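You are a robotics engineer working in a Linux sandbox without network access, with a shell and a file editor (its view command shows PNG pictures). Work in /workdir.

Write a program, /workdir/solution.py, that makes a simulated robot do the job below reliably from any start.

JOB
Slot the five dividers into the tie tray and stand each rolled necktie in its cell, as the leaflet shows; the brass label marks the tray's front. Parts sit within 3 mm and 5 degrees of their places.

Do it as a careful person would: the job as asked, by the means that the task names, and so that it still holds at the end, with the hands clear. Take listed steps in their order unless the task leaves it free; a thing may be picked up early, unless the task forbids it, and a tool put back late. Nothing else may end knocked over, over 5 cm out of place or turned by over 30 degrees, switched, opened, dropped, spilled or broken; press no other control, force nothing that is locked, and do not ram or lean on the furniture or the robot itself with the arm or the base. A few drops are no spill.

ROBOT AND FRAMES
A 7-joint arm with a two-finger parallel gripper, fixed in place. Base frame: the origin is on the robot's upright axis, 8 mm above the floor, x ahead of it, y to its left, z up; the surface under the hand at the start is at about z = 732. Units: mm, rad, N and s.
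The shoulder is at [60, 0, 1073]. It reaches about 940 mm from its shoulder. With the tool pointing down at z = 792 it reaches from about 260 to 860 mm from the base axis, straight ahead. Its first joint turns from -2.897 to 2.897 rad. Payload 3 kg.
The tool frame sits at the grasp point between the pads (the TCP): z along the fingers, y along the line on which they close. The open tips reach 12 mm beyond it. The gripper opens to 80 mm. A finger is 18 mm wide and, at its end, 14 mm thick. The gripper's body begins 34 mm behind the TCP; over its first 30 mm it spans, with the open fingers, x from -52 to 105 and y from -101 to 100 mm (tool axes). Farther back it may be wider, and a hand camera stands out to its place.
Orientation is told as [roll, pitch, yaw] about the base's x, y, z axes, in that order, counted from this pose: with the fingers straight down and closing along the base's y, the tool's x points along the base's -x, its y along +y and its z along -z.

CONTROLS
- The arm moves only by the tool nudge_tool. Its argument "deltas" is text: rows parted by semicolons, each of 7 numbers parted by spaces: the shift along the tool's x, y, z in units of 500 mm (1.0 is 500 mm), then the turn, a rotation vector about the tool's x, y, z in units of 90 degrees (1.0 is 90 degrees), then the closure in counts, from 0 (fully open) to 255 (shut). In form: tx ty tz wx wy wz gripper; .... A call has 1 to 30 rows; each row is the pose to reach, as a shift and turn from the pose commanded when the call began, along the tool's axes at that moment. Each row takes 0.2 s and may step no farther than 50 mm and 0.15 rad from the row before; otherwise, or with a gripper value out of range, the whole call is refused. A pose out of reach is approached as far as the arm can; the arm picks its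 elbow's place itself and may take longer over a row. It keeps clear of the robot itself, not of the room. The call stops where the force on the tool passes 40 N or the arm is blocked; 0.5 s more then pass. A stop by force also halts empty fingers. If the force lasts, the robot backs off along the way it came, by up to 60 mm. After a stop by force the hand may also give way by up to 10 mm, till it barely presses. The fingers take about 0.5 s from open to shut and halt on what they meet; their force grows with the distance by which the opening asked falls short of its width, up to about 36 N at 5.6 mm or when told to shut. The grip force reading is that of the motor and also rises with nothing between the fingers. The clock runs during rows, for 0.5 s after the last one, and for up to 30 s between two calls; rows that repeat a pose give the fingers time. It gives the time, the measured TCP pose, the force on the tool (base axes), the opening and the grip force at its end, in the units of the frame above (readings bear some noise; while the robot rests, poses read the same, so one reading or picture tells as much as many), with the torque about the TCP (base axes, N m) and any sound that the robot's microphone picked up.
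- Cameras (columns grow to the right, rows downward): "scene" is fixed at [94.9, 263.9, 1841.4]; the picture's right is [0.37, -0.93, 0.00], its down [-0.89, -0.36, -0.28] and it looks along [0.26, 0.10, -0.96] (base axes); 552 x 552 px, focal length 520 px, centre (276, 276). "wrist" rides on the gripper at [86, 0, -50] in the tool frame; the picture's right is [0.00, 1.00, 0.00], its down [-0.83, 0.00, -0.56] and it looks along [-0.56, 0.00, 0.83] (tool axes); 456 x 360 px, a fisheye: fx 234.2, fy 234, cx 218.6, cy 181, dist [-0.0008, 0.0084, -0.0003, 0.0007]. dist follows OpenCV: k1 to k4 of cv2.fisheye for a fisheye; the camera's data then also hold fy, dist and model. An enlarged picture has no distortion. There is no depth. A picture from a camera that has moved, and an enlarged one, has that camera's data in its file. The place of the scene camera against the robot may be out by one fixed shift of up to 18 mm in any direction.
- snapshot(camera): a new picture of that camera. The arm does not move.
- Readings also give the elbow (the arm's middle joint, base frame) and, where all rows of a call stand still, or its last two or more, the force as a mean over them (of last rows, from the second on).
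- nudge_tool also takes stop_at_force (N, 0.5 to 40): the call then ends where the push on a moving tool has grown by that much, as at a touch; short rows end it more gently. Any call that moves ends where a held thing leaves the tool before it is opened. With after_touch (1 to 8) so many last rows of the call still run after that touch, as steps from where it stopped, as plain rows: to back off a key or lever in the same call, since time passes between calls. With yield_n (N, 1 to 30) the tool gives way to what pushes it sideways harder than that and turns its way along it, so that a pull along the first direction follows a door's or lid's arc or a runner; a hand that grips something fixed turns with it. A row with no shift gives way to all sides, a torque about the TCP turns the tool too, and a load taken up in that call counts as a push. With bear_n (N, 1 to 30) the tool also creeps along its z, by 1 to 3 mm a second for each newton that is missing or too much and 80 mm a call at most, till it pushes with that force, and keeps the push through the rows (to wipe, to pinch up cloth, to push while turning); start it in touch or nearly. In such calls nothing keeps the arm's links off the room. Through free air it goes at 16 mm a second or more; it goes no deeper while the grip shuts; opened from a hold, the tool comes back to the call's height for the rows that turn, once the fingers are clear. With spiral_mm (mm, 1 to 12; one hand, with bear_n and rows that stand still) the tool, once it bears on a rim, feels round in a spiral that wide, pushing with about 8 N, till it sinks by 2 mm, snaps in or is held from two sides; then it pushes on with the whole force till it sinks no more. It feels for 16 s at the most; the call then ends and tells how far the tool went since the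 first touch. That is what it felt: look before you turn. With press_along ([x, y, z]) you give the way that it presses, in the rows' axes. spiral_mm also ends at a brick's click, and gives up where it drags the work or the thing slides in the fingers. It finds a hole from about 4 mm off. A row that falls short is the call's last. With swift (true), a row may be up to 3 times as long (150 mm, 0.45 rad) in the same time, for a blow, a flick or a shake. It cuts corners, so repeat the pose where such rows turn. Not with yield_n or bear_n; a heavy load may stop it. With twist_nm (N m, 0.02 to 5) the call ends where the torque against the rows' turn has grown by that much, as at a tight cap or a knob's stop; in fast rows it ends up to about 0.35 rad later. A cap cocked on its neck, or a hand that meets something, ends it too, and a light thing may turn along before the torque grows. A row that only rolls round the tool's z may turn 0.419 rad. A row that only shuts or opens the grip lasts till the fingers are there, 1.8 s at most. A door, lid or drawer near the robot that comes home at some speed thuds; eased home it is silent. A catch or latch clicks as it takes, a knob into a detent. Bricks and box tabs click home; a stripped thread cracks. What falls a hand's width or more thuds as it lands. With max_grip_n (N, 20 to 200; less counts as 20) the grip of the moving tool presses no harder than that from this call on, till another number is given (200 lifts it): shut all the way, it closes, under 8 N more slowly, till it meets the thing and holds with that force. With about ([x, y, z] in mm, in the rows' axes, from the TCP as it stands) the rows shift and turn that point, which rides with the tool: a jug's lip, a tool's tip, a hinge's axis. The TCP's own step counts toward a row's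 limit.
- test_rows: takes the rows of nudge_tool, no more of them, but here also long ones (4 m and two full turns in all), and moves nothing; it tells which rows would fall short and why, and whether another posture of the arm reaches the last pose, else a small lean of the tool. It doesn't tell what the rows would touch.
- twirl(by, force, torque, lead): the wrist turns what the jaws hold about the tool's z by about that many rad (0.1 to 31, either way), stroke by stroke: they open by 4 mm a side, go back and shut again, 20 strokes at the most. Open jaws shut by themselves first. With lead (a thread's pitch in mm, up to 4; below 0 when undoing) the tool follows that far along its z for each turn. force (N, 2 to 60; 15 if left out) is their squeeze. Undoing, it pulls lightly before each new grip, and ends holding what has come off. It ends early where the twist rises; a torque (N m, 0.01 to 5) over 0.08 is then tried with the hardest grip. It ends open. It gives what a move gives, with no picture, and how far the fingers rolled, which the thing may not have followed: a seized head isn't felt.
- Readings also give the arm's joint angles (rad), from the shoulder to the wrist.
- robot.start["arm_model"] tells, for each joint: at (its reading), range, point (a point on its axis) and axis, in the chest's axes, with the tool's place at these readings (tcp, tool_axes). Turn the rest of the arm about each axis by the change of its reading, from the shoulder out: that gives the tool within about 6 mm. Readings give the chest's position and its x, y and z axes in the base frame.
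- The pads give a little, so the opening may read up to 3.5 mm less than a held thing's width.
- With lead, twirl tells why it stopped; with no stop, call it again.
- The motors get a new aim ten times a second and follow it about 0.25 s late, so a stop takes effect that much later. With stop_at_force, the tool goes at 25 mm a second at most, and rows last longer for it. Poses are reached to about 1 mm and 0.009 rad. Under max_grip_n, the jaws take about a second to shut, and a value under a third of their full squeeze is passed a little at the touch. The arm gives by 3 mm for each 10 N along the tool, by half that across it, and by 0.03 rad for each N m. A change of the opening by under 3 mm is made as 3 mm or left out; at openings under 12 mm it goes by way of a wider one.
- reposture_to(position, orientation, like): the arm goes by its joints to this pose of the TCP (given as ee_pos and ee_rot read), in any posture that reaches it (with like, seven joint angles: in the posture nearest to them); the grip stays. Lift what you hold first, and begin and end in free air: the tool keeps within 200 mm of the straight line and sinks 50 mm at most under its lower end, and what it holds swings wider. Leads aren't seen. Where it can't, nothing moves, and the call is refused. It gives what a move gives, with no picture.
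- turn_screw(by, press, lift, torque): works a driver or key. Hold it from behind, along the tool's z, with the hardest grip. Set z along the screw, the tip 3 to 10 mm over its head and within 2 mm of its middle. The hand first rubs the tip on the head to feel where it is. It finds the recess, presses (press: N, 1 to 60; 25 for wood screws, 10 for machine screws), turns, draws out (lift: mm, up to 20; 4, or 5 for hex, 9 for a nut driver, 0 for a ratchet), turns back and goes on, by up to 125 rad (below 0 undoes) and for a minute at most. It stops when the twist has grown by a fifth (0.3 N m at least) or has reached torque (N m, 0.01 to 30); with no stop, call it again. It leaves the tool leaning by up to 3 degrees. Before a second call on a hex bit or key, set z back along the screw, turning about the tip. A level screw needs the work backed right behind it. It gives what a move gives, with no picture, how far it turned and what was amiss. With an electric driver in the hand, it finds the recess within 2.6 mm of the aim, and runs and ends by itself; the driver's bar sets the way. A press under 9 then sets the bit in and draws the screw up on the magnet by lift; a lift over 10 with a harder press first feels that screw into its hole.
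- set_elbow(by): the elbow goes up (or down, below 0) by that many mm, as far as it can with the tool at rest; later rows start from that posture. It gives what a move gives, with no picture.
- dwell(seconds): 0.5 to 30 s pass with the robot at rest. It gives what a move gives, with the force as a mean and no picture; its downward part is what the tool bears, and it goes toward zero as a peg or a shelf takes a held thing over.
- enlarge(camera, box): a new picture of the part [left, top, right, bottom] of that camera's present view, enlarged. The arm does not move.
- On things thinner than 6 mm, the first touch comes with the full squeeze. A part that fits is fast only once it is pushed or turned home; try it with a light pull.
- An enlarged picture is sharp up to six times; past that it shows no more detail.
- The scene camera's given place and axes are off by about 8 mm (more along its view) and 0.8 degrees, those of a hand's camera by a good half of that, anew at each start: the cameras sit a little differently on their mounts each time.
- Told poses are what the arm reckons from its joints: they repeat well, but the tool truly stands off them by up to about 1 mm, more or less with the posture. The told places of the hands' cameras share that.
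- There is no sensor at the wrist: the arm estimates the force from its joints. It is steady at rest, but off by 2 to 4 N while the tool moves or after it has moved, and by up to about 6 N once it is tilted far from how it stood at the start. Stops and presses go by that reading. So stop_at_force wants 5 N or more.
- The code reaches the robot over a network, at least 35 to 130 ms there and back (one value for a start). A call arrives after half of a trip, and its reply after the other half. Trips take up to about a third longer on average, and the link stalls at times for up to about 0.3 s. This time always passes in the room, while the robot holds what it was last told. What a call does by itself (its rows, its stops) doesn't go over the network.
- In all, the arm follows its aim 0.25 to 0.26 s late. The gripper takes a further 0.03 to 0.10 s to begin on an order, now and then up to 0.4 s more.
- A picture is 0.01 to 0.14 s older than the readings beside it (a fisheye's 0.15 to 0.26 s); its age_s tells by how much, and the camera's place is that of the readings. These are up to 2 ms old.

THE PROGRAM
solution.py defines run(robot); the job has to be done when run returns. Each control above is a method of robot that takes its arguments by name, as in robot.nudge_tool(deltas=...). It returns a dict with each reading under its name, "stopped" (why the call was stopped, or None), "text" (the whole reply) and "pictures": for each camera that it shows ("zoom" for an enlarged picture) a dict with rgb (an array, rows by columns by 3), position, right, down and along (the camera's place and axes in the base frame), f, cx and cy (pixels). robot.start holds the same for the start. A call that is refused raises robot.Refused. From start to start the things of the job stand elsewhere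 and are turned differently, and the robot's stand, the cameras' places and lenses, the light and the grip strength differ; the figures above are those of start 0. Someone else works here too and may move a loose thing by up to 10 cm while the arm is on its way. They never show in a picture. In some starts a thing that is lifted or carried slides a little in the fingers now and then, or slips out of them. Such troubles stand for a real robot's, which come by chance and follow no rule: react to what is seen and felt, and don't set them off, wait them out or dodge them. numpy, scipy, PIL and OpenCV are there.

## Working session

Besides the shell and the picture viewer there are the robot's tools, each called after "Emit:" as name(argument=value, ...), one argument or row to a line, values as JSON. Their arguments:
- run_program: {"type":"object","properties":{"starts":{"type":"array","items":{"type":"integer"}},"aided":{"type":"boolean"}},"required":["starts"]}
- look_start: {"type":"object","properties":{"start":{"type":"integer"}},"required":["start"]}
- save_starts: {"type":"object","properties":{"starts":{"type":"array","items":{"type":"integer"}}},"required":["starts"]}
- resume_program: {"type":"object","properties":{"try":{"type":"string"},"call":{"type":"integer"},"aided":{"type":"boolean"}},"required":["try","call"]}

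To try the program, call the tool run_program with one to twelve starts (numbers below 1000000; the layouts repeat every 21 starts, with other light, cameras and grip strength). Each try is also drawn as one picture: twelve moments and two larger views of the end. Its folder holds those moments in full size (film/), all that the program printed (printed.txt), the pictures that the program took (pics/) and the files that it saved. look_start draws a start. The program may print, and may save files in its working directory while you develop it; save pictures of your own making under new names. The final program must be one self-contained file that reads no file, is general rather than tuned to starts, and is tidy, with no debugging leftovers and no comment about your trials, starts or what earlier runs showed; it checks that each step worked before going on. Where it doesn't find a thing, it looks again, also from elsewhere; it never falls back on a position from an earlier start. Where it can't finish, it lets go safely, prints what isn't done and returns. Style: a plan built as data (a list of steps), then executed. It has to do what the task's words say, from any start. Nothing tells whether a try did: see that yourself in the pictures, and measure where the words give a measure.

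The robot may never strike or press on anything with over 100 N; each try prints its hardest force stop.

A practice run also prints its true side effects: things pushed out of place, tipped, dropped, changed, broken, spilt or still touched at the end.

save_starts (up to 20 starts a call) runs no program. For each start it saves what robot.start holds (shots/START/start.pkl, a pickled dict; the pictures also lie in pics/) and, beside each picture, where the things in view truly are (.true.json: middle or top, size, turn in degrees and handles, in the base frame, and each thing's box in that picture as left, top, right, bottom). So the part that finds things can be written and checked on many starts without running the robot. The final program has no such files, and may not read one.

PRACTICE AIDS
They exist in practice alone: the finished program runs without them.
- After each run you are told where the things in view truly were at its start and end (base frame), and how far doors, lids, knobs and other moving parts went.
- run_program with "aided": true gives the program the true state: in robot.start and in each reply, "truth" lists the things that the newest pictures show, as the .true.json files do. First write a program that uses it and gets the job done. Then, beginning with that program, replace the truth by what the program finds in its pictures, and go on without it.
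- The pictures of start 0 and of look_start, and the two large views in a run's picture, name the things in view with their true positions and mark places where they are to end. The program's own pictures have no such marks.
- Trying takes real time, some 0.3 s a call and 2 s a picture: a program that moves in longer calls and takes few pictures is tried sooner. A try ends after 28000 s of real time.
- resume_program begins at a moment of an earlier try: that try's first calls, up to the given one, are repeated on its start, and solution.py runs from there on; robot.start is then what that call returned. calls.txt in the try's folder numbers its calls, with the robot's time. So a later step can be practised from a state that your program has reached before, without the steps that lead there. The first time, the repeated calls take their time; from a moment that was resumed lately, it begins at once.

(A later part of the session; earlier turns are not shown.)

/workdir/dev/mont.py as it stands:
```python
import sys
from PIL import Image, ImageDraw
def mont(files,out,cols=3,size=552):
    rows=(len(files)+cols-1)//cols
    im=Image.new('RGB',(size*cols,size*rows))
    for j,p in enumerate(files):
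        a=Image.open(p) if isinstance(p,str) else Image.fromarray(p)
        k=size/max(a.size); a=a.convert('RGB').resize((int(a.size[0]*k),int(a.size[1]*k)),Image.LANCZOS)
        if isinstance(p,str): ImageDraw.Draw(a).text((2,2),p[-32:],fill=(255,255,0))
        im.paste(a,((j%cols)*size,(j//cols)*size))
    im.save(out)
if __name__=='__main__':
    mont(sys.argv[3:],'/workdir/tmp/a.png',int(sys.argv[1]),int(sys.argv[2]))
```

```bash
cd /workdir; cat dev/p3_arm.py dev/p4_vision.py
```

```text
# ---------------------------------------------------------------- the arm and its cameras

SHOULDER = np.array([60.0, 0.0, 1073.0])
DOWN = np.diag([-1.0, 1.0, -1.0, 1.0])      # fingers down, closing along y
SPIN_MIDDLE, SPIN_RANGE = 0.87, 2.5         # the hand's turn against the arm's direction
FULL_OPEN = 80.0


def bearing(point):
    return np.arctan2(point[1] - SHOULDER[1], point[0] - SHOULDER[0])


def to_polar(pose):
    """Bearing, radius, height, lean (two numbers) and spin of a tool pose, seen from the shoulder."""
    angle = bearing(pose[:3, 3])
    local = turn(z=-angle) @ pose @ DOWN
    lean = unit(np.cross([0, 0, 1], local[:3, 2])) * np.arccos(np.clip(local[2, 2], -1, 1))
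    spin = SPIN_MIDDLE + wrap(yaw_of(turn(*-lean) @ local) - SPIN_MIDDLE)
    return np.array([angle, norm(pose[:2, 3] - SHOULDER[:2]), pose[2, 3], lean[0], lean[1], spin])


def from_polar(angle, radius, height, lean_x=0.0, lean_y=0.0, spin=0.0):
    return (shift(*SHOULDER[:2]) @ turn(z=angle) @ shift(radius, 0, height)
            @ turn(lean_x, lean_y) @ turn(z=spin) @ DOWN)


def arc(origin, goal):
    """Poses that lead round the shoulder to the goal, starting and ending gently."""
    start, end = to_polar(origin), to_polar(goal)
    change = np.abs(end - start)
    length = norm([change[0] * max(start[1], end[1]), change[1], change[2]])
    angle = (abs((end - start)[[0, 5]].sum()) + norm(change[3:5])
             + change[0] * max(norm(start[3:5]), norm(end[3:5])))
    count = int(max(length / 40, angle / 0.135)) + 3
    speed = np.minimum(np.minimum(np.arange(count), np.arange(count)[::-1]) + 1, 3)
    return [from_polar(*(start + share * (end - start))) for share in np.cumsum(speed) / speed.sum()]


def reach_left(pose):
    """How much farther the wrist could be from the shoulder."""
    offset = pose[:3, 3] - SHOULDER
    along = offset @ pose[:3, 2]
    return 719.0 - np.hypot(along - 207.0, np.sqrt(offset @ offset - along ** 2) - 88.0)


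def in_reach(pose):
    polar = to_polar(pose)
    return reach_left(pose) > 3 and polar[1] > 225 and abs(polar[5] - SPIN_MIDDLE) < SPIN_RANGE


def told_pose(picture):
    pose = shift(*picture["position"])
    axes = np.column_stack([picture["right"], picture["down"], picture["along"]])
    pose[:3, :3] = Rotation.from_matrix(axes).as_matrix()
    return pose


class View:
    """An undistorted picture with the place it was taken from."""

    def __init__(self, picture, correction, tool=None, blinds=()):
        self.rgb = np.asarray(picture["rgb"], np.float32)
        self.told = told_pose(picture)
        self.pose = self.told @ correction
        self.f = picture["f"]
        self.centre = np.array([picture["cx"], picture["cy"]]) - 0.5
        self.tool = tool
        self.blinds = list(blinds)

    @property
    def eye(self):
        return self.pose[:3, 3]

    def project(self, points):
        local = (points - self.eye) @ self.pose[:3, :3]
        return self.f * local[..., :2] / np.maximum(local[..., 2:], 1e-3) + self.centre

    def inside(self, pixels):
        within = (pixels > 1) & (pixels < len(self.rgb) - 2)
        return within[..., 0] & within[..., 1]

    def shows(self, points, others=()):
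        clear = self.inside(self.project(points))
        for box in [*others, *self.blinds]:
            clear &= ~box.hides(self.eye, points, 0.0)
        return clear

    def sample(self, pixels, image=None):
        grid = np.clip(pixels, -1e4, 1e4).astype(np.float32)
        return cv2.remap(self.rgb if image is None else image, grid[..., 0], grid[..., 1],
                         cv2.INTER_LINEAR, borderMode=cv2.BORDER_REPLICATE)

    def on_level(self, pixels, height):
        flat = (np.asarray(pixels, float) - self.centre) / self.f
        rays = np.concatenate([flat, np.ones_like(flat[..., :1])], -1) @ self.pose[:3, :3].T
        return self.eye + rays * ((height - self.eye[2]) / np.minimum(rays[..., 2:], -0.2))

    def flatten(self, frame, half, cell):
        """The picture laid on the xy plane of a frame: colours, where they are valid, and the points."""
        points = apply(frame, square_grid(half, cell))
        pixels = self.project(points)
        shrink = cell * self.f / norm(frame[:3, 3] - self.eye)
        image = blur(self.rgb, 0.4 * shrink) if shrink > 1.3 else self.rgb
        return self.sample(pixels, image), self.shows(points), points


class Arm:
    """Moves the tool through poses of the base frame and takes pictures."""

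    def __init__(self, robot):
        self.robot = robot
        self.reading = robot.start
        self.lens = robot.start["pictures"]["wrist"]
        self.aim = self.pose
        self.aim_readings = 3
        self.opening = FULL_OPEN
        self.mount = inv(self.pose) @ told_pose(self.lens)
        self.correction = np.eye(4)

    @property
    def pose(self):
        pose = shift(*self.reading["ee_pos"])
        pose[:3, :3] = Rotation.from_euler("xyz", self.reading["ee_rot"]).as_matrix()
        return pose @ DOWN

    @property
    def width(self):
        return self.reading["gripper_width"]

    def rows(self, poses):
        closure = round(255 * (1 - self.opening / FULL_OPEN))
        steps = [pose_step(inv(self.aim) @ pose) / np.repeat([500, np.pi / 2], 3) for pose in poses]
        return "; ".join(" ".join(f"{v:.7f}" for v in step) + f" {closure}" for step in steps)

    def send(self, poses, free=True, **options):
        """Runs one row per pose; returns why the arm stopped early, or None."""
        for first in range(0, len(poses), 30):
            part = poses[first:first + 30]
            self.reading = self.robot.nudge_tool(deltas=self.rows(part), **options)
            miss = pose_step(inv(part[-1]) @ self.pose)
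            short = "out of reach" in self.reading["text"] or norm(miss[:3]) > 14 or norm(miss[3:]) > 0.12
            if self.reading["stopped"] or short:
                self.aim, self.aim_readings = self.pose, 0
                return self.reading["stopped"] or "it fell short"
            self.aim = part[-1]
        if free:
            # Rows count from the commanded pose, which is not told: average it from the readings.
            self.aim_readings = min(self.aim_readings + 1, 12)
            self.aim = self.aim @ step_pose(pose_step(inv(self.aim) @ self.pose) / self.aim_readings)
        return None

    def line(self, *goals, pace=25.0, **options):
        """Straight moves from goal to goal, at pace mm a row."""
        poses, here = [], self.aim
        for goal in goals:
            step = pose_step(inv(here) @ goal)
            count = int(max(norm(step[:3]) / pace, norm(step[3:]) / min(0.12, 0.03 * pace))) + 1
            poses += [here @ step_pose(step * (i + 1) / count) for i in range(count)]
            here = goal
        return self.send(poses + [here] * 2, **options)

    def can_follow(self, poses):
        sparse = poses[::-1][::len(poses) // 30 + 2][::-1]
        return "fall short" not in self.robot.test_rows(deltas=self.rows(sparse))["text"]

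    def jaws(self, opening):
        self.opening = opening
        self.send([self.aim] * 3, free=False)

    @property
    def camera(self):
        """The wrist camera's true seat in the tool frame."""
        return self.mount @ self.correction

    def window(self, low, high):
        """An enlarged wrist picture between two corners, given as tangents of the angle off the camera's axis."""
        low, high = np.clip([low, high], (-1.3, -1.1), (1.3, 0.75))
        corners = np.array([[(x, y) for x in (low[0], high[0])] for y in (low[1], high[1])])
        pixels = unit(corners) * np.arctan(norm(corners))[..., None] * self.lens["f"] + [self.lens["cx"], self.lens["cy"]]
        size = np.array(self.lens["rgb"].shape[1::-1])
        first = np.clip(np.floor([pixels[:, 0, 0].max(), pixels[0, :, 1].max()]), 0, size - 12)
        last = np.clip(np.ceil([pixels[:, 1, 0].min(), pixels[1, :, 1].min()]), first + 12, size)
        picture = self.robot.enlarge(camera="wrist", box=[int(v) for v in (*first, *last)])["pictures"]["zoom"]
        tool = told_pose(picture) @ inv(self.mount)
        return View(picture, self.correction, tool, placed(hand_boxes(self.width)[:5], tool))

    def look(self, points):
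        """An enlarged wrist picture that covers the points, as far as they are in view."""
        local = apply(inv(self.pose @ self.camera), points).reshape(-1, 3)
        flat = local[:, :2] / np.maximum(local[:, 2:], 1)
        return self.window(flat.min(0), flat.max(0))


def hand_boxes(opening):
    """Finger tips, finger roots, body, the block on its back, the camera and the wrist (tool frame)."""
    gap = opening / 2
    boxes = [Box((-9.5, side * gap, -14), (9.5, side * (gap + 15), 12)) for side in (-1, 1)]
    boxes += [Box((-11, side * gap, -36), (11, side * (gap + 27), -14)) for side in (-1, 1)]
    return boxes + [Box((-26, -102, -105), (26, 102, -34)), Box((-52, -20, -105), (-26, 20, -55)),
                    Box((60, -20, -110), (107, 20, -32)), Drum((-60, -60, -290), (60, 60, -105))]


@functools.lru_cache
def hand_skin(opening):
    return np.concatenate([box.skin(min(0.6 * box.half.min() + 1, 22)) for box in hand_boxes(opening)])


def clearance(poses, skin, boxes):
    """For each pose, how far its skin points stay from the boxes (30 mm at most)."""
    poses = np.array(poses)
    points = skin @ poses[:, :3, :3].transpose(0, 2, 1) + poses[:, None, :3, 3]
    least = np.full(points.shape[:2], 30.0)
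    for box in boxes:
        span = np.abs(box.pose[:3, :3]) @ box.half + 30
        near = np.logical_and.reduce([np.abs(points[..., i] - box.pose[i, 3]) < span[i] for i in range(3)])
        least[near] = np.minimum(least[near], box.distance(points[near]))
    return least.min(1)


# ---------------------------------------------------------------- fitting outlines to pictures

DARK = np.array([2.0, -2.3, 0.0])           # weights on log colours: the tray against its ground
WARM = np.array([2.0, 0.0, -2.0])           # light wood against its ground


def logs(rgb):
    return np.log(rgb + 8.0)


def outline(boxes, eye, spacing):
    """Points on the boxes' outlines, with the direction along and the direction outward."""
    points, along, out = [], [], []
    for box in boxes:
        local, axes = apply(inv(box.pose), eye), box.pose[:3, :3].T
        for i, one, other in itertools.product(range(3), (-1, 1), (-1, 1)):
            j, k = (i + 1) % 3, (i + 2) % 3
            if (one * local[j] > box.half[j]) == (other * local[k] > box.half[k]) or box.half[i] < 1.5:
                continue
            count = max(int(2 * box.half[i] / spacing), 2)
            marks = np.linspace(-1, 1, count) * (box.half[i] - min(3, 0.65 * box.half[i]))
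            edge = (box.pose[:3, 3] + one * box.half[j] * axes[j] + other * box.half[k] * axes[k]
                    + marks[:, None] * axes[i])
            normal = unit(np.cross(axes[i], edge[0] - eye))
            points.append(edge)
            along += [axes[i]] * count
            out += [normal * np.sign(normal @ (one * axes[j] + other * axes[k]))] * count
    return np.concatenate(points), np.array(along), np.array(out)


def visible_outline(view, boxes, others, reach, spacing):
    points, along, out = outline(boxes, view.eye, spacing)
    clear = view.inside(view.project(points + reach * out)) & view.inside(view.project(points - reach * out))
    behind = view.eye + 8 * (points + 1.5 * out - view.eye)
    for box in boxes:
        clear &= ~box.hides(view.eye, behind, 0.3)
    for box in [*others, *view.blinds]:
        clear &= ~box.hides(view.eye, behind, 2.5)
    return points[clear], along[clear], out[clear]


def search_probes(view, image, probes, pose, spans, strides):
    """Tries a grid of shifts and turns about z for the most contrast between the two halves of the probes."""
    *lines, yaws = [np.arange(-round(span / stride), round(span / stride) + 1) * stride
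                    for span, stride in zip(spans, strides)]
    moves = np.array(list(itertools.product(*lines)))
    best = -np.inf, pose
    for yaw in yaws:
        pixels = view.project(apply(pose @ turn(z=yaw), probes) + (moves @ pose[:3, :3].T)[:, None])
        inner, outer = np.split(np.where(view.inside(pixels), view.sample(pixels, image), np.nan), 2, axis=1)
        scores = np.nan_to_num(np.tanh(1.3 * (inner - outer))).mean(1)
        if scores.max() > best[0]:
            best = scores.max(), pose @ shift(*moves[scores.argmax()]) @ turn(z=yaw)
    return best[1], best[0]


def search_outline(view, shape, pose, spans, strides, tone, others=(), depth=2.5):
    points, _, out = visible_outline(view, placed(shape, pose), others, depth, 9.0)
    if len(points) < 12:
        return pose, 0.0
    probes = apply(inv(pose), np.concatenate([points - depth * out, points + depth * out]))
    return search_probes(view, blur(logs(view.rgb) @ tone, 1.0), probes, pose, spans, strides)


def measure_outline(view, boxes, others, reach, tone, spacing):
    """How far outward each clearly visible outline point is seen, and how sure that is."""
    points, along, out = visible_outline(view, boxes, others, reach, spacing)
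    if not len(points):
        return points, out, np.zeros(0), np.zeros(0)
    pixel = 1 / norm(view.project(points + out) - view.project(points))
    stride = np.maximum(reach, 3 * pixel) / 16
    probes = points[:, None] + (np.arange(-20, 21) * stride[:, None])[..., None] * out[:, None]
    colours = np.mean([view.sample(view.project(probes + side * along[:, None]))
                       for side in (-0.6, -0.3, 0, 0.3, 0.6)], axis=0)
    slope = ndimage.gaussian_filter1d(colours, 1.3, axis=1, order=1) / (colours.mean(1, keepdims=True) + 8)
    strength = (norm(slope) + np.abs(slope @ WARM) if tone is None else -slope @ tone)
    strength *= np.maximum(1, 0.7 * pixel / stride)[:, None]
    rows = np.arange(len(points))
    best = 4 + np.argmax(strength[:, 4:-4] * np.exp(-0.5 * np.linspace(-1, 1, 33) ** 2), axis=1)
    best += np.argmax([strength[rows, best + k] for k in range(-2, 3)], axis=0) - 2
    before, peak, after = (strength[rows, best + k] for k in (-1, 0, 1))
    fine = np.clip(0.5 * (after - before) / np.maximum(2 * peak - before - after, 1e-6), -1, 1)
    return points, out, np.where(peak > 0.04, (best - 20 + fine) * stride, 99.0), np.hypot(0.4 * pixel, 0.04)


def leverage(frame, points, out):
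    """How a small step of the frame moves outline points outward."""
    axes = frame[:3, :3]
    return np.hstack([out @ axes, np.cross(points - frame[:3, 3], out) @ axes])


def fit_pose(measure, pose, freedom, reaches):
    """The pose that agrees best with measured offsets, and the share of them that it explains."""
    prior = np.diag(1 / np.maximum(freedom, 1e-6) ** 2)
    total = np.zeros(6)
    for reach in reaches:
        points, out, offset, noise = (np.concatenate(part) for part in zip(*measure(pose, reach)))
        if len(points) < 12:
            return pose, 0.0
        slope, step = leverage(pose, points, out), np.zeros(6)
        for scale in (1, 0.6, 0.35, 0.25, 0.25):
            width = np.maximum(scale * reach, 2 * noise)
            weight = 1 / (noise * (1 + ((offset - slope @ step) / width) ** 2)) ** 2
            step = np.linalg.solve(slope.T @ (slope * weight[:, None]) + prior,
                                   slope.T @ (weight * offset) - prior @ total)
        pose, total = pose @ step_pose(step), total + step
    return pose, np.mean(np.abs(offset - slope @ step) < 0.3 + 2 * noise)


def fit_outline(views, shape, pose, freedom, tone, others=(), reaches=(3, 2, 1.2, 1.2), spacing=4.0):
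    def measure(guess, reach):
        return [measure_outline(view, placed(shape, guess), others, reach, tone, spacing) for view in views]
    return fit_pose(measure, pose, freedom, reaches)


def peaks(scores, gap, count):
    """Rows and columns of the highest local maxima."""
    found = np.argwhere(scores == ndimage.maximum_filter(scores, gap))
    return found[np.argsort(-scores[tuple(found.T)])[:count]]


def find_shape(view, shape, table, tone, others=()):
    """Looks for a shape anywhere on the table; returns its likeliest pose and the contrast there."""
    middle = view.on_level(np.full(2, len(view.rgb) / 2), table + 20)
    colours, valid, points = view.flatten(shift(*middle), 520, 4)
    image = logs(colours) @ tone
    image = (np.clip(image - np.median(image[valid]), 0, 0.7) * valid).astype(np.float32)
    yaws = np.arange(0, 2 * np.pi, 0.09)
    scores = []
    for yaw in yaws:
        grid = apply(turn(z=-yaw), square_grid(184, 4))
        gap = np.min([box.distance(grid + [0, 0, box.pose[2, 3]]) for box in shape], axis=0)
        cover = (gap < 3).astype(np.float32)
        scores.append(cv2.filter2D(image, -1, blur(cover, 1) - blur(cover, 4), borderType=cv2.BORDER_CONSTANT))
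    scores = np.array(scores)
    guesses = [shift(*points[row, column, :2], table) @ turn(z=yaws[scores[:, row, column].argmax()] + flip)
               for row, column in peaks(scores.max(0), 7, 3) for flip in (0, np.pi)]
    return max((search_outline(view, shape, guess, (12, 12, 0, 0.06), (3, 3, 1, 0.03), tone, others)
                for guess in guesses), key=lambda found: found[1])


def calibrate(views, tray):
    """Solves for the tray's pose and the wrist camera's seat from views with different hand poses."""
    correction = np.eye(4)
    arm_error = np.diag(1 / np.repeat([0.3, 0.0007], 3) ** 2)
    prior = np.diag(1 / np.array([50, 50, 50, 1e-6, 1e-6, 1, 4, 4, 4, 0.01, 0.01, 0.01]) ** 2)
    seen = []
    for view in views:
        pose, _ = search_outline(view, WALLS, tray, (18, 18, 12, 0.03), (2, 2, 4, 0.015), DARK)
        pose, share = fit_outline([view], TRAY, pose, [10, 10, 10, 0.02, 0.02, 0.05], DARK)
        if share > 0.6:
            points, out, offset, noise = measure_outline(view, placed(TRAY, pose), (), 1.2, DARK, 4.0)
            slope = (leverage(view.pose, points, out) / noise[:, None])[np.abs(offset) < 1]
            seen.append((view.told, inv(pose) @ view.pose, inv(inv(slope.T @ slope / 9) + inv(arm_error))))
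    if len(seen) < 4:
        raise Trouble("the tray was not seen well enough to calibrate the wrist camera")
    for _ in range(8):
        normal, pull = prior.copy(), -prior @ np.r_[np.zeros(6), pose_step(correction)]
        misfits = []
        for told, camera, weight in seen:
            def miss(step):
                return pose_step(inv(told @ correction @ step_pose(step[6:])) @ tray @ step_pose(step[:6]) @ camera)
            error = miss(np.zeros(12))
            slope = np.column_stack([(miss(1e-5 * axis) - error) / 1e-5 for axis in np.eye(12)])
            normal += slope.T @ weight @ slope
            pull -= slope.T @ weight @ error
            misfits.append(np.sqrt(error @ weight @ error / 6))
        step = np.linalg.solve(normal, pull)
        tray, correction = tray @ step_pose(step[:6]), correction @ step_pose(step[6:])
    return tray, correction, max(misfits)
```

```bash
cd /workdir; cat dev/p5_things.py dev/p6_bench.py
```

```text
# ---------------------------------------------------------------- the leaflet

LEAFLET_FACE = shift(z=133) @ turn(x=np.pi / 3)
LEAFLET = Box((-214, -154, -25), (214, 154, 2), LEAFLET_FACE)


def leaflet_probes():
    """Pairs of white paper and darker points: across the leaflet's border and its three dark drawings."""
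    light, dark = [], []
    for x, y, half_x, half_y, way in ((0, 0, 213, 152, -1), (154, -88, 46, 36, 1), (52, -82, 30, 22, 1),
                                      (-154, 35, 34, 20, 1)):
        depth = way * (4 if half_x > 40 else 13)
        for share, side in itertools.product(np.linspace(-0.8, 0.8, 9 if way < 0 else 3), (-1, 1)):
            for probes, step in ((light, depth), (dark, -way * 6)):
                probes += [(x + share * half_x, y + side * (half_y + step), 0),
                           (x + side * (half_x + step), y + share * half_y, 0)]
    return apply(LEAFLET_FACE, light + dark)


def find_leaflet(view, guess, span, swing):
    image = 2 * logs(view.rgb).mean(2)
    pixel = view.f / norm(guess[:3, 3] - view.eye)
    pose, _ = search_probes(view, 2 * blur(image, 6 * pixel), leaflet_probes(), guess,
                            (span, span, 0, swing), (10, 10, 1, 0.06))
    return search_probes(view, blur(image, 2 * pixel), leaflet_probes(), pose, (16, 16, 0, 0.06), (2, 2, 1, 0.015))


# ---------------------------------------------------------------- the ties (a tie's frame lies on its top)

PITCH = 5.56                                # of the roll's spiral, whose tail points along -x


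def seam_radius(angle):
    return 0.55 + PITCH * angle / (2 * np.pi)


def spiral_pattern(grid):
    """How a tie's top is shaded: dark in the seam and in the middle."""
    radius = norm(grid[..., :2])
    turns = (radius - seam_radius(np.arctan2(grid[..., 1], grid[..., 0]) % (2 * np.pi))) / PITCH
    shade = np.where(turns < 0, 1, np.exp(-0.5 * ((turns - np.round(turns)) * PITCH / 0.6) ** 2))
    return ((blur(shade, 4) - shade) * (radius < 19)).astype(np.float32)


SPIRAL_YAWS = np.arange(24) * np.pi / 12
SPIRALS = [spiral_pattern(apply(turn(z=-yaw), square_grid(19, 0.5))) for yaw in SPIRAL_YAWS]


def shade_of(rgb):
    return np.log(rgb.max(-1) - 0.3 * rgb.min(-1) + 8).astype(np.float32)


def search_spiral(view, frame, span):
    """The tie top that matches best in the xy plane of a frame, and the correlation."""
    colours, valid, points = view.flatten(frame, span + 19, 0.5)
    shade = shade_of(colours)
    detail = np.clip(blur(shade, 0.8) - blur(shade, 4), -0.15, 0.08) * valid
    power = cv2.matchTemplate(detail ** 2, np.float32(SPIRALS[0] != 0), cv2.TM_CCORR)
    scores = np.array([cv2.matchTemplate(detail, pattern / np.linalg.norm(pattern), cv2.TM_CCORR)
                       for pattern in SPIRALS]) / np.sqrt(np.maximum(power, 0) + 0.1)
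    yaw, row, column = np.unravel_index(scores.argmax(), scores.shape)
    return shift(*points[row + 38, column + 38] - frame[:3, 3]) @ frame @ turn(z=SPIRAL_YAWS[yaw]), scores.max()


def top_colour(view, top):
    colours, valid, points = view.flatten(top, 18, 1.0)
    radius = norm(points - top[:3, 3])
    return np.median(colours[(radius > 8) & (radius < 18)], axis=0)


def seam_points(angles, beyond=0.0):
    radii = seam_radius(angles) + beyond
    return np.stack([radii * np.cos(angles), radii * np.sin(angles), 0 * radii], -1)


def measure_seam(view, top, reach):
    """How far outward the seam is seen from where a tie top would have it."""
    angles = np.linspace(2.2 * np.pi, 6.9 * np.pi, 100)
    points = apply(top, seam_points(angles))
    along = unit(apply(top, seam_points(angles + 0.01)) - points)
    out = np.cross(along, top[:3, 2])
    offsets = np.linspace(-reach, reach, 49)
    probes = points[:, None] + offsets[:, None] * out[:, None]
    colours = np.mean([view.sample(view.project(probes + side * along[:, None])) for side in (-0.4, 0, 0.4)], axis=0)
    dips = ndimage.gaussian_filter1d(shade_of(colours), 4, axis=1, order=2, mode="nearest", truncate=8)
    pixel = 1 / norm(view.project(points + out) - view.project(points))
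    across = np.cross(along, points - view.eye)
    found = points, across / (across * out).sum(1, keepdims=True), offsets[dips.argmax(1)], np.hypot(0.3 * pixel, 0.08)
    return [part[view.shows(points)] for part in found]


def measure_tail(view, top):
    """The angle by which the tail's end lies ahead of where a tie top would have it, or None."""
    angles = np.linspace(-0.39, 0.39, 105)
    probes = apply(top, seam_points(7 * np.pi + angles, np.linspace(1.5, 3.9, 9)[:, None]))
    change = norm(ndimage.gaussian_filter1d(logs(view.sample(view.project(probes)).mean(0)), 1.5, axis=0, order=1))
    edges = ((change > max(0.022, 4 * np.median(change[:40]), 0.3 * change.max()))
             & (change == ndimage.maximum_filter1d(change, 9)))
    return angles[edges.argmax()] if edges.any() and view.shows(probes[:, 40:65]).all() else None


def fit_spiral(view, top, freedom):
    """The pose of a tie top near the given one, the share of its seam that fits, and whether its tail shows."""
    for reach in (2.5, 1.5, 1.5):
        top, share = fit_pose(lambda guess, span: [measure_seam(view, guess, span)], top, [*freedom, 0], [reach])
        tail = measure_tail(view, top)
        top = top @ turn(z=tail or 0.0)
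    return top, share, tail is not None


def spot_ties(view, level, others=()):
    """Points on a level where the picture shows a dark middle in an even disc."""
    middle = view.on_level(np.full(2, len(view.rgb) / 2), level)
    colours, valid, points = view.flatten(shift(*middle), 360, 1.5)
    image = logs(colours).astype(np.float32)
    radius = norm(square_grid(30, 1.5))
    ring = np.float32((radius > 8) & (radius < 18))
    mean = cv2.filter2D(image, -1, ring / ring.sum())
    spread = np.sqrt(np.maximum(cv2.filter2D(blur(image, 1) ** 2, -1, ring / ring.sum()) - mean ** 2, 0).mean(2))
    shade = shade_of(colours)
    dip = cv2.erode(blur(shade, 1.2), np.uint8((radius > 9) & (radius < 17))) - blur(shade, 1.2)
    scores = np.where(valid, dip - spread, -1)
    found = [points[row, column] for row, column in peaks(scores, 27, 25) if scores[row, column] > 0.08]
    return [point for point in found if view.shows(point[None], others)[0]]


# ---------------------------------------------------------------- knowing where things are

ROUGH_TABLE = 735.0                         # only for the first looks; the tray then gives the height
HOVER = 135.0                               # height of the TCP over the table between two places
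WIDE = [((-0.85, -0.95), (0.85, 0.75))]
HALVES = [((-1.0, -0.75), (0.12, 0.37)), ((-0.12, -0.75), (1.0, 0.37))]


class Bench:
    """Keeps track of the things on the table and moves the hand among them."""

    def __init__(self, robot):
        self.arm = Arm(robot)
        self.table = ROUGH_TABLE
        self.frames = {"table": np.eye(4)}
        self.rests = {}                     # part -> (what it rests in, its pose there)
        self.tints = {tie: tie.tint for tie in TIES}
        self.table_colour = None
        scene = robot.start["pictures"]["scene"]
        self.ahead = bearing(scene["position"] + np.multiply(
            scene["along"], (ROUGH_TABLE - scene["position"][2]) / scene["along"][2]))

    def pose_of(self, part):
        holder, pose = self.rests[part]
        return (self.arm.pose if holder == "hand" else self.frames[holder]) @ pose

    def contents(self, holder, skip=()):
        return [part.box.at(pose) for part, (place, pose) in self.rests.items() if place == holder and part not in skip]

    def obstacles(self, *skip):
        boxes = []
        for name, frame in self.frames.items():
            shape = {"tray": WALLS, "rack": RACK, "leaflet": [LEAFLET], "table": []}[name]
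            boxes += placed(([] if name in skip else shape) + self.contents(name, skip), frame)
        return boxes

    def screens(self, *skip):
        """Everything that may hide something from the camera."""
        return self.obstacles(*skip) + placed(self.contents("hand", skip), self.arm.pose)

    def room(self, poses, opening, *skip):
        ground = Box((-2000, -2000, 0), (2000, 2000, self.table))
        return clearance(poses, hand_skin(round(opening)), self.obstacles(*skip) + [ground])

    # ------------------------------------------------------------ moving

    def route(self, goal):
        """A clear way to the goal, drawn in or raised where need be; None if there is none."""
        here, load = self.arm.aim, self.contents("hand")
        skin = np.concatenate([hand_skin(round(max(self.arm.width, self.arm.opening)))] + [box.skin(10) for box in load])
        obstacles = self.obstacles()
        ends = clearance([here, goal], skin, obstacles)
        if not in_reach(goal) or ends[1] < 3:
            return None
        for inward, upward in ((0, 0), (0, 30), (60, 0), (60, 40), (160, 50), (300, 200)):
            stops = [here]
            for end in (here, goal) if inward + upward else ():
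                polar = to_polar(end)
                polar[1:3] = max(polar[1] - inward, min(polar[1], 380)), polar[2] + upward
                stops.append(from_polar(*polar))
            poses = [pose for one, other in zip(stops, stops[1:] + [goal]) for pose in arc(one, other)]
            if (min(map(reach_left, poses)) > 0 and clearance(poses, skin, obstacles).min() > min(18, ends.min() - 2)
                    and self.arm.can_follow(poses)):
                return poses + [goal] * 2
        return None

    def travel(self, *goals):
        """Goes to the first of the goals that can be reached."""
        for goal in goals:
            poses = self.route(goal)
            if poses:
                stopped = self.arm.send(poses)
                if stopped:
                    raise Trouble(f"the arm was stopped on its way ({stopped})")
                return
        raise Trouble("there is no clear way for the hand")

    def move(self, *goals, **options):
        stopped = self.arm.line(*goals, **options)
        if stopped:
            raise Trouble(f"the hand was stopped ({stopped})")

    def vantages(self, target, height, spins=(0.0,), lean=0.25, slant=0.2):
        """Hand poses from which the camera sees the target from that height, the best first."""
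        for inward, spin in itertools.product((0, 50, 100, 160, -70), spins):
            heading = turn(z=bearing(target) + spin)
            hand = heading @ turn(y=lean) @ DOWN
            eye = target + apply(heading, [-height * np.tan(slant), 0, height + abs(inward) / 2])
            pose = shift(*eye - apply(hand, self.arm.mount[:3, 3]) - apply(turn(z=bearing(target)), [inward, 0, 0])) @ hand
            if in_reach(pose) and self.room([pose], FULL_OPEN)[0] > 20:
                yield pose

    # ------------------------------------------------------------ finding things

    def sweep(self, stops, windows=WIDE):
        """Wide pictures from above everything, at pairs of bearing (from straight ahead) and radius."""
        for angle, radius in stops:
            self.travel(from_polar(self.ahead + angle, radius, self.table + 335, 0, 0.25))
            for window in windows:
                yield self.arm.window(*window)

    def find_tray(self):
        for view in self.sweep([(0, 480), (0.3, 600), (-0.3, 600), (0.6, 450), (-0.6, 450)]):
            pose, _ = find_shape(view, WALLS, self.table, DARK)
            pose, _ = search_outline(view, WALLS, pose, (8, 8, 20, 0.03), (2, 2, 5, 0.015), DARK)
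            pose, share = fit_outline([view], WALLS, pose, [5, 5, 10, 0, 0, 0.03], DARK)
            log("find tray", share, S(pose))  #dev
            if share > 0.6:
                self.frames["tray"], self.ahead = pose, bearing(pose[:3, 3])
                return
        raise Trouble("the tray was not found")

    def find_leaflet(self):
        guess = shift(*self.frames["tray"][:3, 3]) @ turn(z=self.ahead - np.pi / 2) @ shift(y=320)
        for view in self.sweep([(0, 600), (-0.3, 620), (0.3, 620), (0, 740)]):
            pose, contrast = find_leaflet(view, guess, 280, 0.96)
            log("find leaflet", contrast, S(inv(guess) @ pose)); keep("leaflet", view, pose)  #dev
            if contrast > 0.4:
                self.frames["leaflet"] = pose
                return
        raise Trouble("the leaflet was not found")

    def find_rack(self):
        shape = RACK + self.contents("rack")
        for view in self.sweep([(0.5, 580), (0.8, 500), (0.2, 680), (-0.5, 580), (1.1, 580)]):
            pose, contrast = find_shape(view, shape, self.table, WARM, self.obstacles("rack", *DIVIDERS))
            pose, share = fit_outline([view], shape, pose, [5, 5, 0, 0, 0, 0.03], WARM)
            log("find rack", contrast, share, S(pose)); keep("rack", view, pose)  #dev
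            if contrast > 0.22 and share > 0.55:
                self.frames["rack"] = pose
                return
        raise Trouble("the rack was not found")

    def calibrate_camera(self):
        tray, views = self.frames["tray"], []
        for spin, lean, height in ((-1.4, 0.25, 270), (0, 0, 230), (0, 0.55, 300), (1.5, 0.3, 270),
                                   (3.0, 0.45, 320), (3.0, 0.15, 280)):
            self.travel(*self.vantages(apply(tray, [0, 0, RIM]), height, [spin, 0.8 * spin], lean, 0.45 - lean))
            views.append(self.arm.look(Box((-160, -125, 0), (160, 125, RIM), tray).skin(80)))
        tray, correction, misfit = calibrate(views, tray)
        log("calibrate", misfit, S(correction), off(self, "tray", tray))  #dev
        if misfit > 2.5:
            raise Trouble("the looks at the tray do not agree")
        self.frames["tray"], self.table, self.arm.correction = tray, tray[2, 3], correction

    def sight(self, name):
        """Measures anew where the tray or the rack stands, from where the hand is; returns how far it has moved."""
        shape, tone = (TRAY, DARK) if name == "tray" else (RACK + self.contents("rack"), WARM)
        own = [] if name == "tray" else [part for part in DIVIDERS if self.rests[part][0] == "rack"]
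        before = self.frames[name]
        view = self.arm.look(Box((-165, -135, 0), (165, 135, RIM), before).skin(60))
        screens = self.screens(name, *own)
        pose, contrast = search_outline(view, shape, before, (12, 12, 0, 0.06), (2, 2, 1, 0.02), tone, screens)
        pose, share = fit_outline([view], shape, pose, [3, 3, 0, 0, 0, 0.02], tone, screens)
        log("sight", name, contrast, share, S(inv(before) @ pose), off(self, name, pose)); keep("sight" + name, view, pose)  #dev
        if contrast < 0.2 or share < 0.4:
            raise Trouble(f"the {name} is not where it was")
        self.frames[name] = pose
        return view

    def find_front(self):
        """Turns the tray's frame so that the brass label lies at -y."""
        tray = self.frames["tray"]
        for side in sorted((tray, tray @ turn(z=np.pi)), key=lambda side: norm(apply(side, [0, -100, 0]) - SHOULDER)):
            facing = wrap(yaw_of(side) + np.pi / 2 - self.ahead)
            self.frames["tray"] = side
            self.travel(*self.vantages(apply(side, [0, -108, 20]), 230, [facing, 0.7 * facing], 0.0, 0.5))
            view = self.sight("tray")
            wall = np.stack(np.meshgrid(np.arange(-90, 91, 3), [-108.5], np.arange(12, 27, 2)), -1)[0]
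            points = apply(self.frames["tray"], wall)
            green, clear = logs(view.sample(view.project(points)))[..., 1], view.shows(points, self.screens())
            label, wood = green[clear & (np.abs(wall[..., 0]) < 28)], green[clear & (np.abs(wall[..., 0]) > 45)]
            if min(len(label), len(wood)) > 40:
                log("label", np.median(label) - np.median(wood), len(label), len(wood))  #dev
                if np.median(label) - np.median(wood) < 0.3:
                    self.frames["tray"] = self.frames["tray"] @ turn(z=np.pi)
                return
        raise Trouble("the brass label was not seen")

    def examine_tie(self, point, span=14.0):
        """A close picture of a standing tie's top near a point: its pose, colour and whether the tail shows."""
        frame = shift(*point)
        view = self.arm.look(apply(frame, square_grid(span + 26, span + 26)))
        top, match = search_spiral(view, frame, span)
        if match < 0.5:
            log("  no tie at", point, match)  #dev
            return None
        top, share, tail_shows = fit_spiral(view, top, [5, 5, 0.5, 0, 0])
        top[:3, 3] = view.on_level(view.project(top[:3, 3]), point[2])
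        log("  tie", match, share, tail_shows, off(self, "tie", top)); keep("tie", view, top, truth(self, "tie", top[:3, 3]))  #dev
        return top, logs(top_colour(view, top)) - self.table_colour, tail_shows

    def new_ties(self, view, known):
        """The standing ties in a picture that are not among the known points."""
        hidden = self.obstacles(*TIES) + [Box((-142, -108, 0), (142, 108, 70), self.frames["tray"])]
        spots = [spot for spot in spot_ties(view, self.table + TIE_HEIGHT, hidden)
                 if all(norm(spot - point) > 12 for point in known)]
        return [found for found in map(self.examine_tie, spots) if found]

    def find_ties(self):
        """Finds the ties that stand outside the tray and tells them apart by colour."""
        wanted = [tie for tie in TIES if self.rests.get(tie, ["table"])[0] == "table"]
        found = []
        for view in self.sweep([(-0.4, 420), (-0.4, 700), (-0.85, 680), (-0.95, 420), (0.1, 380), (0.05, 700),
                                (0.55, 680), (0.7, 400), (-0.2, 560), (-0.65, 560), (-1.3, 560)], HALVES):
            keep("survey", view, self.table)  #dev
            if self.table_colour is None:
                self.table_colour = logs(np.median(view.rgb[100:-100], axis=(0, 1)))
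            found += self.new_ties(view, [top[:3, 3] for top, _, _ in found])
            if len(found) >= len(wanted):
                break
        for tie in wanted:
            self.rests.pop(tie, None)
        if not found:
            return
        differences = np.array([[tint - self.tints[tie] for tie in wanted] for _, tint, _ in found])
        cast = np.zeros(3)
        for _ in range(3):
            rows, columns = optimize.linear_sum_assignment(norm(differences - cast) ** 2)
            cast = np.median(differences[rows, columns], axis=0) * (len(rows) > 4)
        for row, column in zip(rows, columns):
            self.rests[wanted[column]], self.tints[wanted[column]] = ("table", found[row][0]), found[row][1]
            log("TINT", wanted[column].name, found[row][1], found[row][1] - cast, off(self, wanted[column], found[row][0]))  #dev
```

```bash
cd /workdir; cat dev/p7_job.py dev/devtail.py dev/ds.py
```

```text
# ---------------------------------------------------------------- the steps of the job

END_TO_GRIP = 81.5                          # a held divider's near end stays in the camera's view
DIVIDER_OPENING, TIE_OPENING = 26.0, 64.0
ROLL = 0.3

# A divider goes in leaning, so that one lower edge finds the slots: first its near end, which is drawn
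# against wall and rib, then its far end. Rows: gap of the near end from its wall; that end's shift
# toward the rib and height over the rim; the same for the far end; the lean.
OVER_SLOTS = (2.2, 0.3, 8.0, 0.0, 16.0, ROLL)
INTO_SLOTS = [(2.2, 0.3, -2.0, 0.0, 6.0, ROLL),
              (-1.0, 3.0, -3.5, 0.0, 4.0, ROLL),
              (-1.5, 2.8, -3.5, 0.0, -2.0, ROLL),
              (-1.5, 2.8, -3.5, 3.0, -3.5, ROLL),
              (-1.2, 3.4, -6.0, 3.6, -6.0, 0.0),
              (-1.0, 3.4, -12.0, 3.6, -12.0, 0.0)]
HOME = (-1.0, 3.4, -33.0, 3.6, -33.0, 0.0)


def divider_grip(divider):
    return shift(END_TO_GRIP - divider.length / 2, 0, DIVIDER_HEIGHT - 8) @ DOWN


def slotting_pose(divider, side, stage):
    """The divider's pose at a stage of going in, in the frame of its final place."""
    gap, near_y, near_z, far_y, far_z, roll = stage
    length = divider.length
    return (shift(gap - length / 2 - 0.5, side * near_y, DIVIDER_HEIGHT + near_z)
            @ turn(z=side * (far_y - near_y) / length) @ turn(y=(near_z - far_z) / length)
            @ turn(x=-side * roll) @ shift(length / 2, -2 * side, 0))


def tie_grips(lean, back, depth):
    return [turn(z=angle) @ shift(back, 0, -depth) @ turn(y=lean) @ DOWN for angle in np.arange(48) * np.pi / 24]


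class Job(Bench):

    def above(self, pose, height=HOVER):
        return shift(z=self.table + height - pose[2, 3]) @ pose

    def survey(self):
        self.rests.update({divider: ("rack", divider.in_rack) for divider in DIVIDERS})
        self.find_tray()
        self.find_leaflet()
        self.calibrate_camera()
        self.find_leaflet()
        self.find_rack()
        self.find_ties()
        self.find_front()

    # ------------------------------------------------------------ dividers

    def rack_grip(self, divider, rack):
        """The divider's frame in the rack, turned so that its grip lies on the robot's side."""
        ways = [rack @ divider.in_rack @ turn(z=flip) for flip in (0, np.pi)]
        ways = [way for way in ways if abs(to_polar(way @ DOWN)[5] - SPIN_MIDDLE) < SPIN_RANGE - 0.2]
        return max(ways, key=lambda way: reach_left(way @ divider_grip(divider)))

    def grasp_divider(self, divider, grip):
        self.arm.opening = DIVIDER_OPENING
        self.travel(self.above(self.rack_grip(divider, self.frames["rack"]) @ grip))
        view = self.sight("rack")
        pose, share = fit_outline([view], [divider.box], self.rack_grip(divider, self.frames["rack"]),
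                                  [3, 0.5, 0, 0, 0, 0.005], WARM, self.screens(divider))
        log("divider in rack", share, off(self, divider, pose))  #dev
        self.move(shift(z=35) @ pose @ grip)
        self.move(pose @ grip, pace=5, stop_at_force=10)
        self.arm.jaws(0)
        if not 1.5 < self.arm.width < 5.5:
            raise Trouble(f"the {divider.name} is not between the fingers")
        miss = pose_step(grip @ inv(self.arm.pose) @ pose) * [1, 0, 1, 0, 1, 0]
        self.rests[divider] = "hand", inv(grip) @ step_pose(miss)

    def slide_rack(self, distance):
        """Slides the rack along its rails, by the divider in its middle."""
        handle = DIVIDERS[2]
        self.grasp_divider(handle, shift(z=DIVIDER_HEIGHT - 8) @ DOWN)
        self.rests[handle] = "rack", handle.in_rack
        step = shift(*distance * self.frames["rack"][:3, 1])
        self.frames["rack"] = step @ self.frames["rack"]
        self.move(shift(z=1) @ self.arm.aim, shift(z=1) @ step @ self.arm.aim, pace=5, stop_at_force=12)
        self.arm.jaws(DIVIDER_OPENING)
        self.move(self.above(self.arm.aim), pace=15)
        self.sight("rack")

    def draw_rack_near(self, divider):
        self.rack_home = getattr(self, "rack_home", self.frames["rack"])
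        for distance in range(0, -200, -10):
            grip = self.rack_grip(divider, self.frames["rack"] @ shift(y=distance)) @ divider_grip(divider)
            if reach_left(grip) > (12 if distance else 5):
                if distance:
                    self.slide_rack(distance)
                return

    def put_rack_back(self):
        distance = (inv(self.frames["rack"]) @ self.rack_home)[1, 3]
        if distance > 8:
            self.slide_rack(distance)

    def check_divider_in_hand(self, divider):
        held = self.rests[divider][1]
        near = Box((-divider.length / 2 - 12, -12, 20), (END_TO_GRIP - divider.length / 2 - 8, 12, 32))
        view = self.arm.look(near.at(self.arm.pose @ held).skin(40))
        pose, share = fit_outline([view], [divider.box], view.tool @ held, [5, 1, 5, 0.01, 0.05, 0.01], None,
                                  reaches=(2, 1, 0.6), spacing=1.5)
        log("in hand", share, S(inv(view.tool @ held) @ pose), off(self, divider, view.tool @ held)); keep("hand", view, held, DIVIDERS.index(divider), truth(self, divider))  #dev

    def slot_divider(self, divider):
        self.draw_rack_near(divider)
        self.grasp_divider(divider, divider_grip(divider))
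        self.check_divider_in_hand(divider)
        self.move(shift(z=25) @ self.arm.aim, pace=5, stop_at_force=12)
        self.move(self.above(self.arm.aim, 80))

        def hand(flip, side, stage):
            return (self.frames["tray"] @ divider.in_tray @ turn(z=flip) @ slotting_pose(divider, side, stage)
                    @ inv(self.rests[divider][1]))

        def merit(way):
            poses = [hand(*way, stage) for stage in (OVER_SLOTS, INTO_SLOTS[3], HOME)]
            spin = to_polar(poses[0])[5]
            return (all(map(in_reach, poses)) and abs(spin - SPIN_MIDDLE) < SPIN_RANGE - 0.15,
                    min(self.room(poses, 4, *DIVIDERS).min(), 15) - 3 * abs(spin))

        way = max(itertools.product((0, np.pi), (-1, 1)), key=merit)
        self.travel(self.above(hand(*way, HOME), 80))
        self.move(self.above(self.arm.aim, 115))
        self.sight("tray")
        self.move(hand(*way, OVER_SLOTS), pace=10)
        self.check_divider_in_hand(divider)
        self.move(*[hand(*way, stage) for stage in INTO_SLOTS], pace=1, free=False, stop_at_force=20)
        self.check_divider_in_hand(divider)
        self.move(hand(*way, HOME), pace=3, free=False, stop_at_force=20)
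        self.check_divider_in_hand(divider)
        self.rests[divider] = "tray", divider.in_tray
        self.arm.jaws(20)
        self.move(self.above(self.arm.aim), pace=15)
        self.sight("tray")

    # ------------------------------------------------------------ ties

    def choose_grip(self, tie, grips, *places):
        """The grip (in the tie's frame) that leaves the hand the most room at all places, and that room."""
        grips = [grip for grip in grips if all(in_reach(place @ grip) for place in places)
                 and all(abs(to_polar(place @ grip)[5] - SPIN_MIDDLE) < SPIN_RANGE - 0.15 for place in places)]
        if not grips:
            return None, -np.inf
        rooms = np.min([self.room([place @ grip for grip in grips], TIE_OPENING, tie) for place in places], axis=0)
        turning = np.array([sum(abs(to_polar(place @ grip)[5]) for place in places) for grip in grips])
        best = np.argmax(np.minimum(rooms, 9) - 0.5 * turning)
        return grips[best], rooms[best]

    def check_tie_in_hand(self, tie):
        held = self.rests[tie][1]
        view = self.arm.look(Box((-32, -32, -12), (32, 32, 4), self.arm.pose @ held).skin(70))
        top, match = search_spiral(view, view.tool @ held, 10)
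        top, share, tail_shows = fit_spiral(view, top, [4, 4, 4, 0.1, 0.1])
        log("tie in hand", self.arm.width, match, share, tail_shows, S(inv(view.tool @ held) @ top), off(self, tie, view.tool @ held), off(self, tie, top)); keep("tiehand", view, held, TIES.index(tie), truth(self, tie))  #dev

    def grasp_tie(self, tie, grip):
        holder, _ = self.rests[tie]
        self.arm.opening = TIE_OPENING
        self.travel(self.above(self.pose_of(tie) @ grip, 120))
        found = self.examine_tie(self.pose_of(tie)[:3, 3])
        if not found:
            raise Trouble(f"the {tie.name} is not where it was")
        top = found[0]
        self.move(shift(z=32) @ top @ grip)
        self.move(top @ grip, pace=5, stop_at_force=10)
        self.arm.jaws(0)
        if not 35 < self.arm.width < 54:
            raise Trouble(f"the {tie.name} is not between the fingers")
        held = inv(self.arm.pose) @ top
        held[1, 3] = 0
        self.rests[tie] = "hand", held
        self.check_tie_in_hand(tie)
        self.move(shift(z=78) @ self.arm.aim, pace=15)

    def set_tie_down(self, tie, holder, pose):
        def hand(height):
            return shift(z=height) @ self.frames[holder] @ pose @ inv(self.rests[tie][1])
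        self.travel(hand(78 - (FLOOR if holder == "tray" else 0)))
        if holder == "tray":
            self.sight("tray")
        self.check_tie_in_hand(tie)
        self.move(hand(40), pace=15)
        self.move(hand(-0.5), pace=5, free=False, stop_at_force=12)
        self.check_tie_in_hand(tie)
        self.rests[tie] = holder, pose
        self.arm.jaws(TIE_OPENING - 4)
        self.move(self.above(self.arm.aim), pace=15)

    def bring_tie_near(self, tie):
        top = self.pose_of(tie)
        for style in ((0, 0, 12), (0.2, 0, 12), (0.4, 0, 12), (0.6, 0, 11), (0.75, 3, 9), (0.8, 9, 7), (0.8, 14, 6)):
            grip, room = self.choose_grip(tie, tie_grips(*style), top)
            log("style", style, room)  #dev
            if room > 2:
                break
        else:
            raise Trouble(f"the hand has no room to take the {tie.name}")
        for spot in self.free_spots(tie, top):
            place = shift(*spot - top[:3, 3]) @ top @ turn(z=bearing(spot) - bearing(top[:3, 3]))
            if in_reach(place @ grip) and self.room([place @ grip], TIE_OPENING, tie)[0] > 6:
                self.grasp_tie(tie, grip)
                self.set_tie_down(tie, "table", place)
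                return
        raise Trouble(f"there is no free spot for the {tie.name}")

    def free_spots(self, tie, top):
        self.stood = getattr(self, "stood", []) + [box.pose[:2, 3] for box in self.obstacles()]
        grid = apply(shift(*top[:2, 3], self.table + TIE_HEIGHT), square_grid(500, 12)).reshape(-1, 3)
        radius = norm(grid[:, :2] - SHOULDER[:2])
        grid = grid[(spatial.Delaunay(self.stood).find_simplex(grid[:, :2]) >= 0) & (radius > 480) & (radius < 770)]
        gap = np.min([box.distance(grid - [0, 0, 45]) for box in self.obstacles(tie)], axis=0)
        grid, gap = grid[gap > 42], gap[gap > 42]
        return grid[np.argsort(norm(grid - top[:3, 3]) - 4 * np.minimum(gap, 65))]

    def stand_tie(self, tie):
        self.stood = getattr(self, "stood", []) + [box.pose[:2, 3] for box in self.obstacles()]
        for _ in range(2):
            grip, room = self.choose_grip(tie, tie_grips(0, 0, 12), self.pose_of(tie), self.frames["tray"] @ tie.in_tray)
            log("room", room)  #dev
            if room > 1.5:
                break
            self.bring_tie_near(tie)
        else:
            raise Trouble(f"the hand has no room to take the {tie.name}")
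        self.grasp_tie(tie, grip)
        self.set_tie_down(tie, "tray", tie.in_tray)
        self.sight("tray")
        found = self.examine_tie(self.pose_of(tie)[:3, 3])
        log("SEAT", found and S(inv(self.pose_of(tie)) @ found[0]))  #dev

    def withdraw(self):
        self.travel(from_polar(self.ahead, 400, self.table + 300))


PLAN = [("look over the table", Job.survey, ()),
        *[(f"slot in the {divider.name}", Job.slot_divider, (divider,)) for divider in DIVIDERS[:2]],
        ("put the rack back", Job.put_rack_back, ()),
        *[(f"slot in the {divider.name}", Job.slot_divider, (divider,)) for divider in DIVIDERS[2:]],
        *[(f"stand the {tie.name} in its cell", Job.stand_tie, (tie,)) for tie in TIES],
        ("take the hand away", Job.withdraw, ())]


def run(robot):
    job = Job(robot)
    for title, step, arguments in PLAN:
        log("==", title)  #dev
        try:
            step(job, *arguments)
        except Trouble as trouble:
            print(f"not done: {title}: {trouble}")
            robot.dwell(seconds=3)  #dev
            return


import pickle, time
np.set_printoptions(precision=2, suppress=True, linewidth=200)
KEPT = []; STATE = {"truth": None, "calls": 0, "t0": time.time()}
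def S(p): return (pose_step(p) * [1, 1, 1, 57.3, 57.3, 57.3]).round(1)
def log(*a):
    print(f"[{STATE['calls']}]", *[round(float(x), 2) if isinstance(x, (float, np.floating)) else x for x in a], file=open("log.txt", "a"))
def keep(*k):
    KEPT.append(tuple(x.__dict__ | {"blinds": [(b.half, b.pose) for b in x.blinds], "rgb": x.rgb.astype(np.uint8), "call": STATE["calls"]} if isinstance(x, View) else x for x in k))
def truth(job, part, near=None):
    T = STATE["truth"]
    if not T: return None
    key = part if isinstance(part, str) else ("necktie" if "tie" in part.name else " ".join(part.name.split()[1:]))
    key = {"tie": "necktie"}.get(key, key)
    if near is None: near = job.pose_of(part)[:3, 3]
    T = [t for t in T if key in t["name"]]
    return min(T, key=lambda t: norm(np.array(t["centre"]) - near)) if T else None
def off(job, part, pose):
    name = part if isinstance(part, str) else part.name
    mid = apply(pose, [0, -1, 19] if name == "tray" else [0, 0, -30] if "tie" in name else [0, 0, 16])
    t = truth(job, part, mid)
    if not t or norm(mid - t["centre"]) > 45: return "-"
    a = wrap(yaw_of(pose) - np.radians(t["yaw"]))
    if "divider" in name: a = wrap(2 * a) / 2
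    return f"ERR{(mid - t['centre']).round(1)} {np.degrees(a):.1f} tilt {t.get('tilt')}"
class Spy:
    def __init__(self, robot): self.r = robot; self.start = robot.start; self.Refused = robot.Refused
    def __getattr__(self, name):
        def call(**k):
            t = time.time(); out = getattr(self.r, name)(**k); STATE["calls"] += 1; STATE.setdefault("T", {}).setdefault(name, []).append(time.time() - t)
            if out.get("truth"): STATE["truth"] = out["truth"]
            if out.get("stopped") or any(w in out["text"] for w in ("thud", "click", "sound")): log("!!", name, out["text"][:200].replace("\n", " "), "...", out["text"][-100:].replace("\n", " "))
            return out
        return call
_run = run
def run(robot):
    try: _run(Spy(robot))
    finally:
        log("real", time.time() - STATE["t0"], "cpu", time.process_time(), {k: (len(v), round(sum(v))) for k, v in STATE["T"].items()})
        pickle.dump(KEPT, open("data.pkl", "wb"))
import glob,pickle,sys,time
sys.path.insert(0,'/workdir/dev')
from mont import mont
for _f in sorted(glob.glob('/workdir/dev/p[0-9]*.py')): exec(compile(open(_f).read(),_f,'exec'))
FILES=sorted(['/workdir/runs/008_start105/data.pkl']+glob.glob('/workdir/runs/009*/data.pkl')+glob.glob('/workdir/runs/010*/data.pkl'),key=lambda f:f.split('start')[1])
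def load(f):
    d=pickle.load(open(f,'rb')); d['id']=int(f.split('start')[1].split('/')[0])
    d['V']={k:[View(p,np.eye(4),p['tool'],[] if p['tool'] is None else [b.at(p['tool']) for b in hand_boxes(p['width'])[:5]]) for p in v] for k,v in d['views'].items()}
    t=d['truth'][0]; d['z']=t['foot_top_z'][0]
    d['tray']=shift(*t['centre'][:2],d['z'])@turn(z=np.radians(t['yaw']))
    dv=[t for t in d['truth'] if 'divider' in t['name']]
    d['rack']=shift(*np.mean([t['centre'][:2] for t in dv],0),d['z'])@turn(z=np.radians(dv[0]['yaw']))
    return d
def u8(a): return np.clip(a,0,255).astype(np.uint8)
np.set_printoptions(precision=2,suppress=True,linewidth=200)
def draw(view,boxes,others=(),tone=None,reach=1.5,k=2,spacing=4.):
    im=cv2.resize(u8(view.rgb),None,fx=k,fy=k,interpolation=cv2.INTER_CUBIC)
    p,o,d,n=measure_outline(view,boxes,others,reach,tone,spacing)
    for q,e,s in zip((view.project(p)+.5)*k-.5,d,n):
        cv2.circle(im,tuple(int(x*16) for x in q),20,(0,255,0) if abs(e)<.3+2*s else (255,0,0),-1,cv2.LINE_AA,4)
    return im
def cal(d):
    tray,corr,m=calibrate(d['V']['tray'],d['tray'])
    for k,vs in d['V'].items():
        for v in vs:
            if v.tool is not None: v.pose=v.told@corr
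    d['fit']=tray; d['corr']=corr; return m
def loadc(f):
    if isinstance(f,int): f=[g for g in FILES if f'start{f}/' in g][0]
    d=load(f); d['fit'],d['corr']=pickle.load(open('/workdir/dev/cal.pkl','rb'))[d['id']]
    for vs in d['V'].values():
        for v in vs:
            if v.tool is not None: v.pose=v.told@d['corr']
    return d
def unview(x):
    if not(isinstance(x,dict) and 'rgb' in x): return x
    v=View.__new__(View); v.__dict__.update(x); v.rgb=v.rgb.astype(np.float32); v.blinds=[Box(-h,h,p) for h,p in x['blinds']]; return v
def kept(f): return [tuple(unview(x) for x in k) for k in pickle.load(open(f,'rb'))]
def S(p): return pose_step(p)*[1,1,1,1e3,1e3,1e3]
def mosaic(views,frame,half,cell):
    acc=0;w=0
    for v in views:
        im,ok,_=v.flatten(frame,half,cell); acc=acc+im*ok[...,None]; w=w+ok[...,None]
    return acc/np.maximum(w,1)
```

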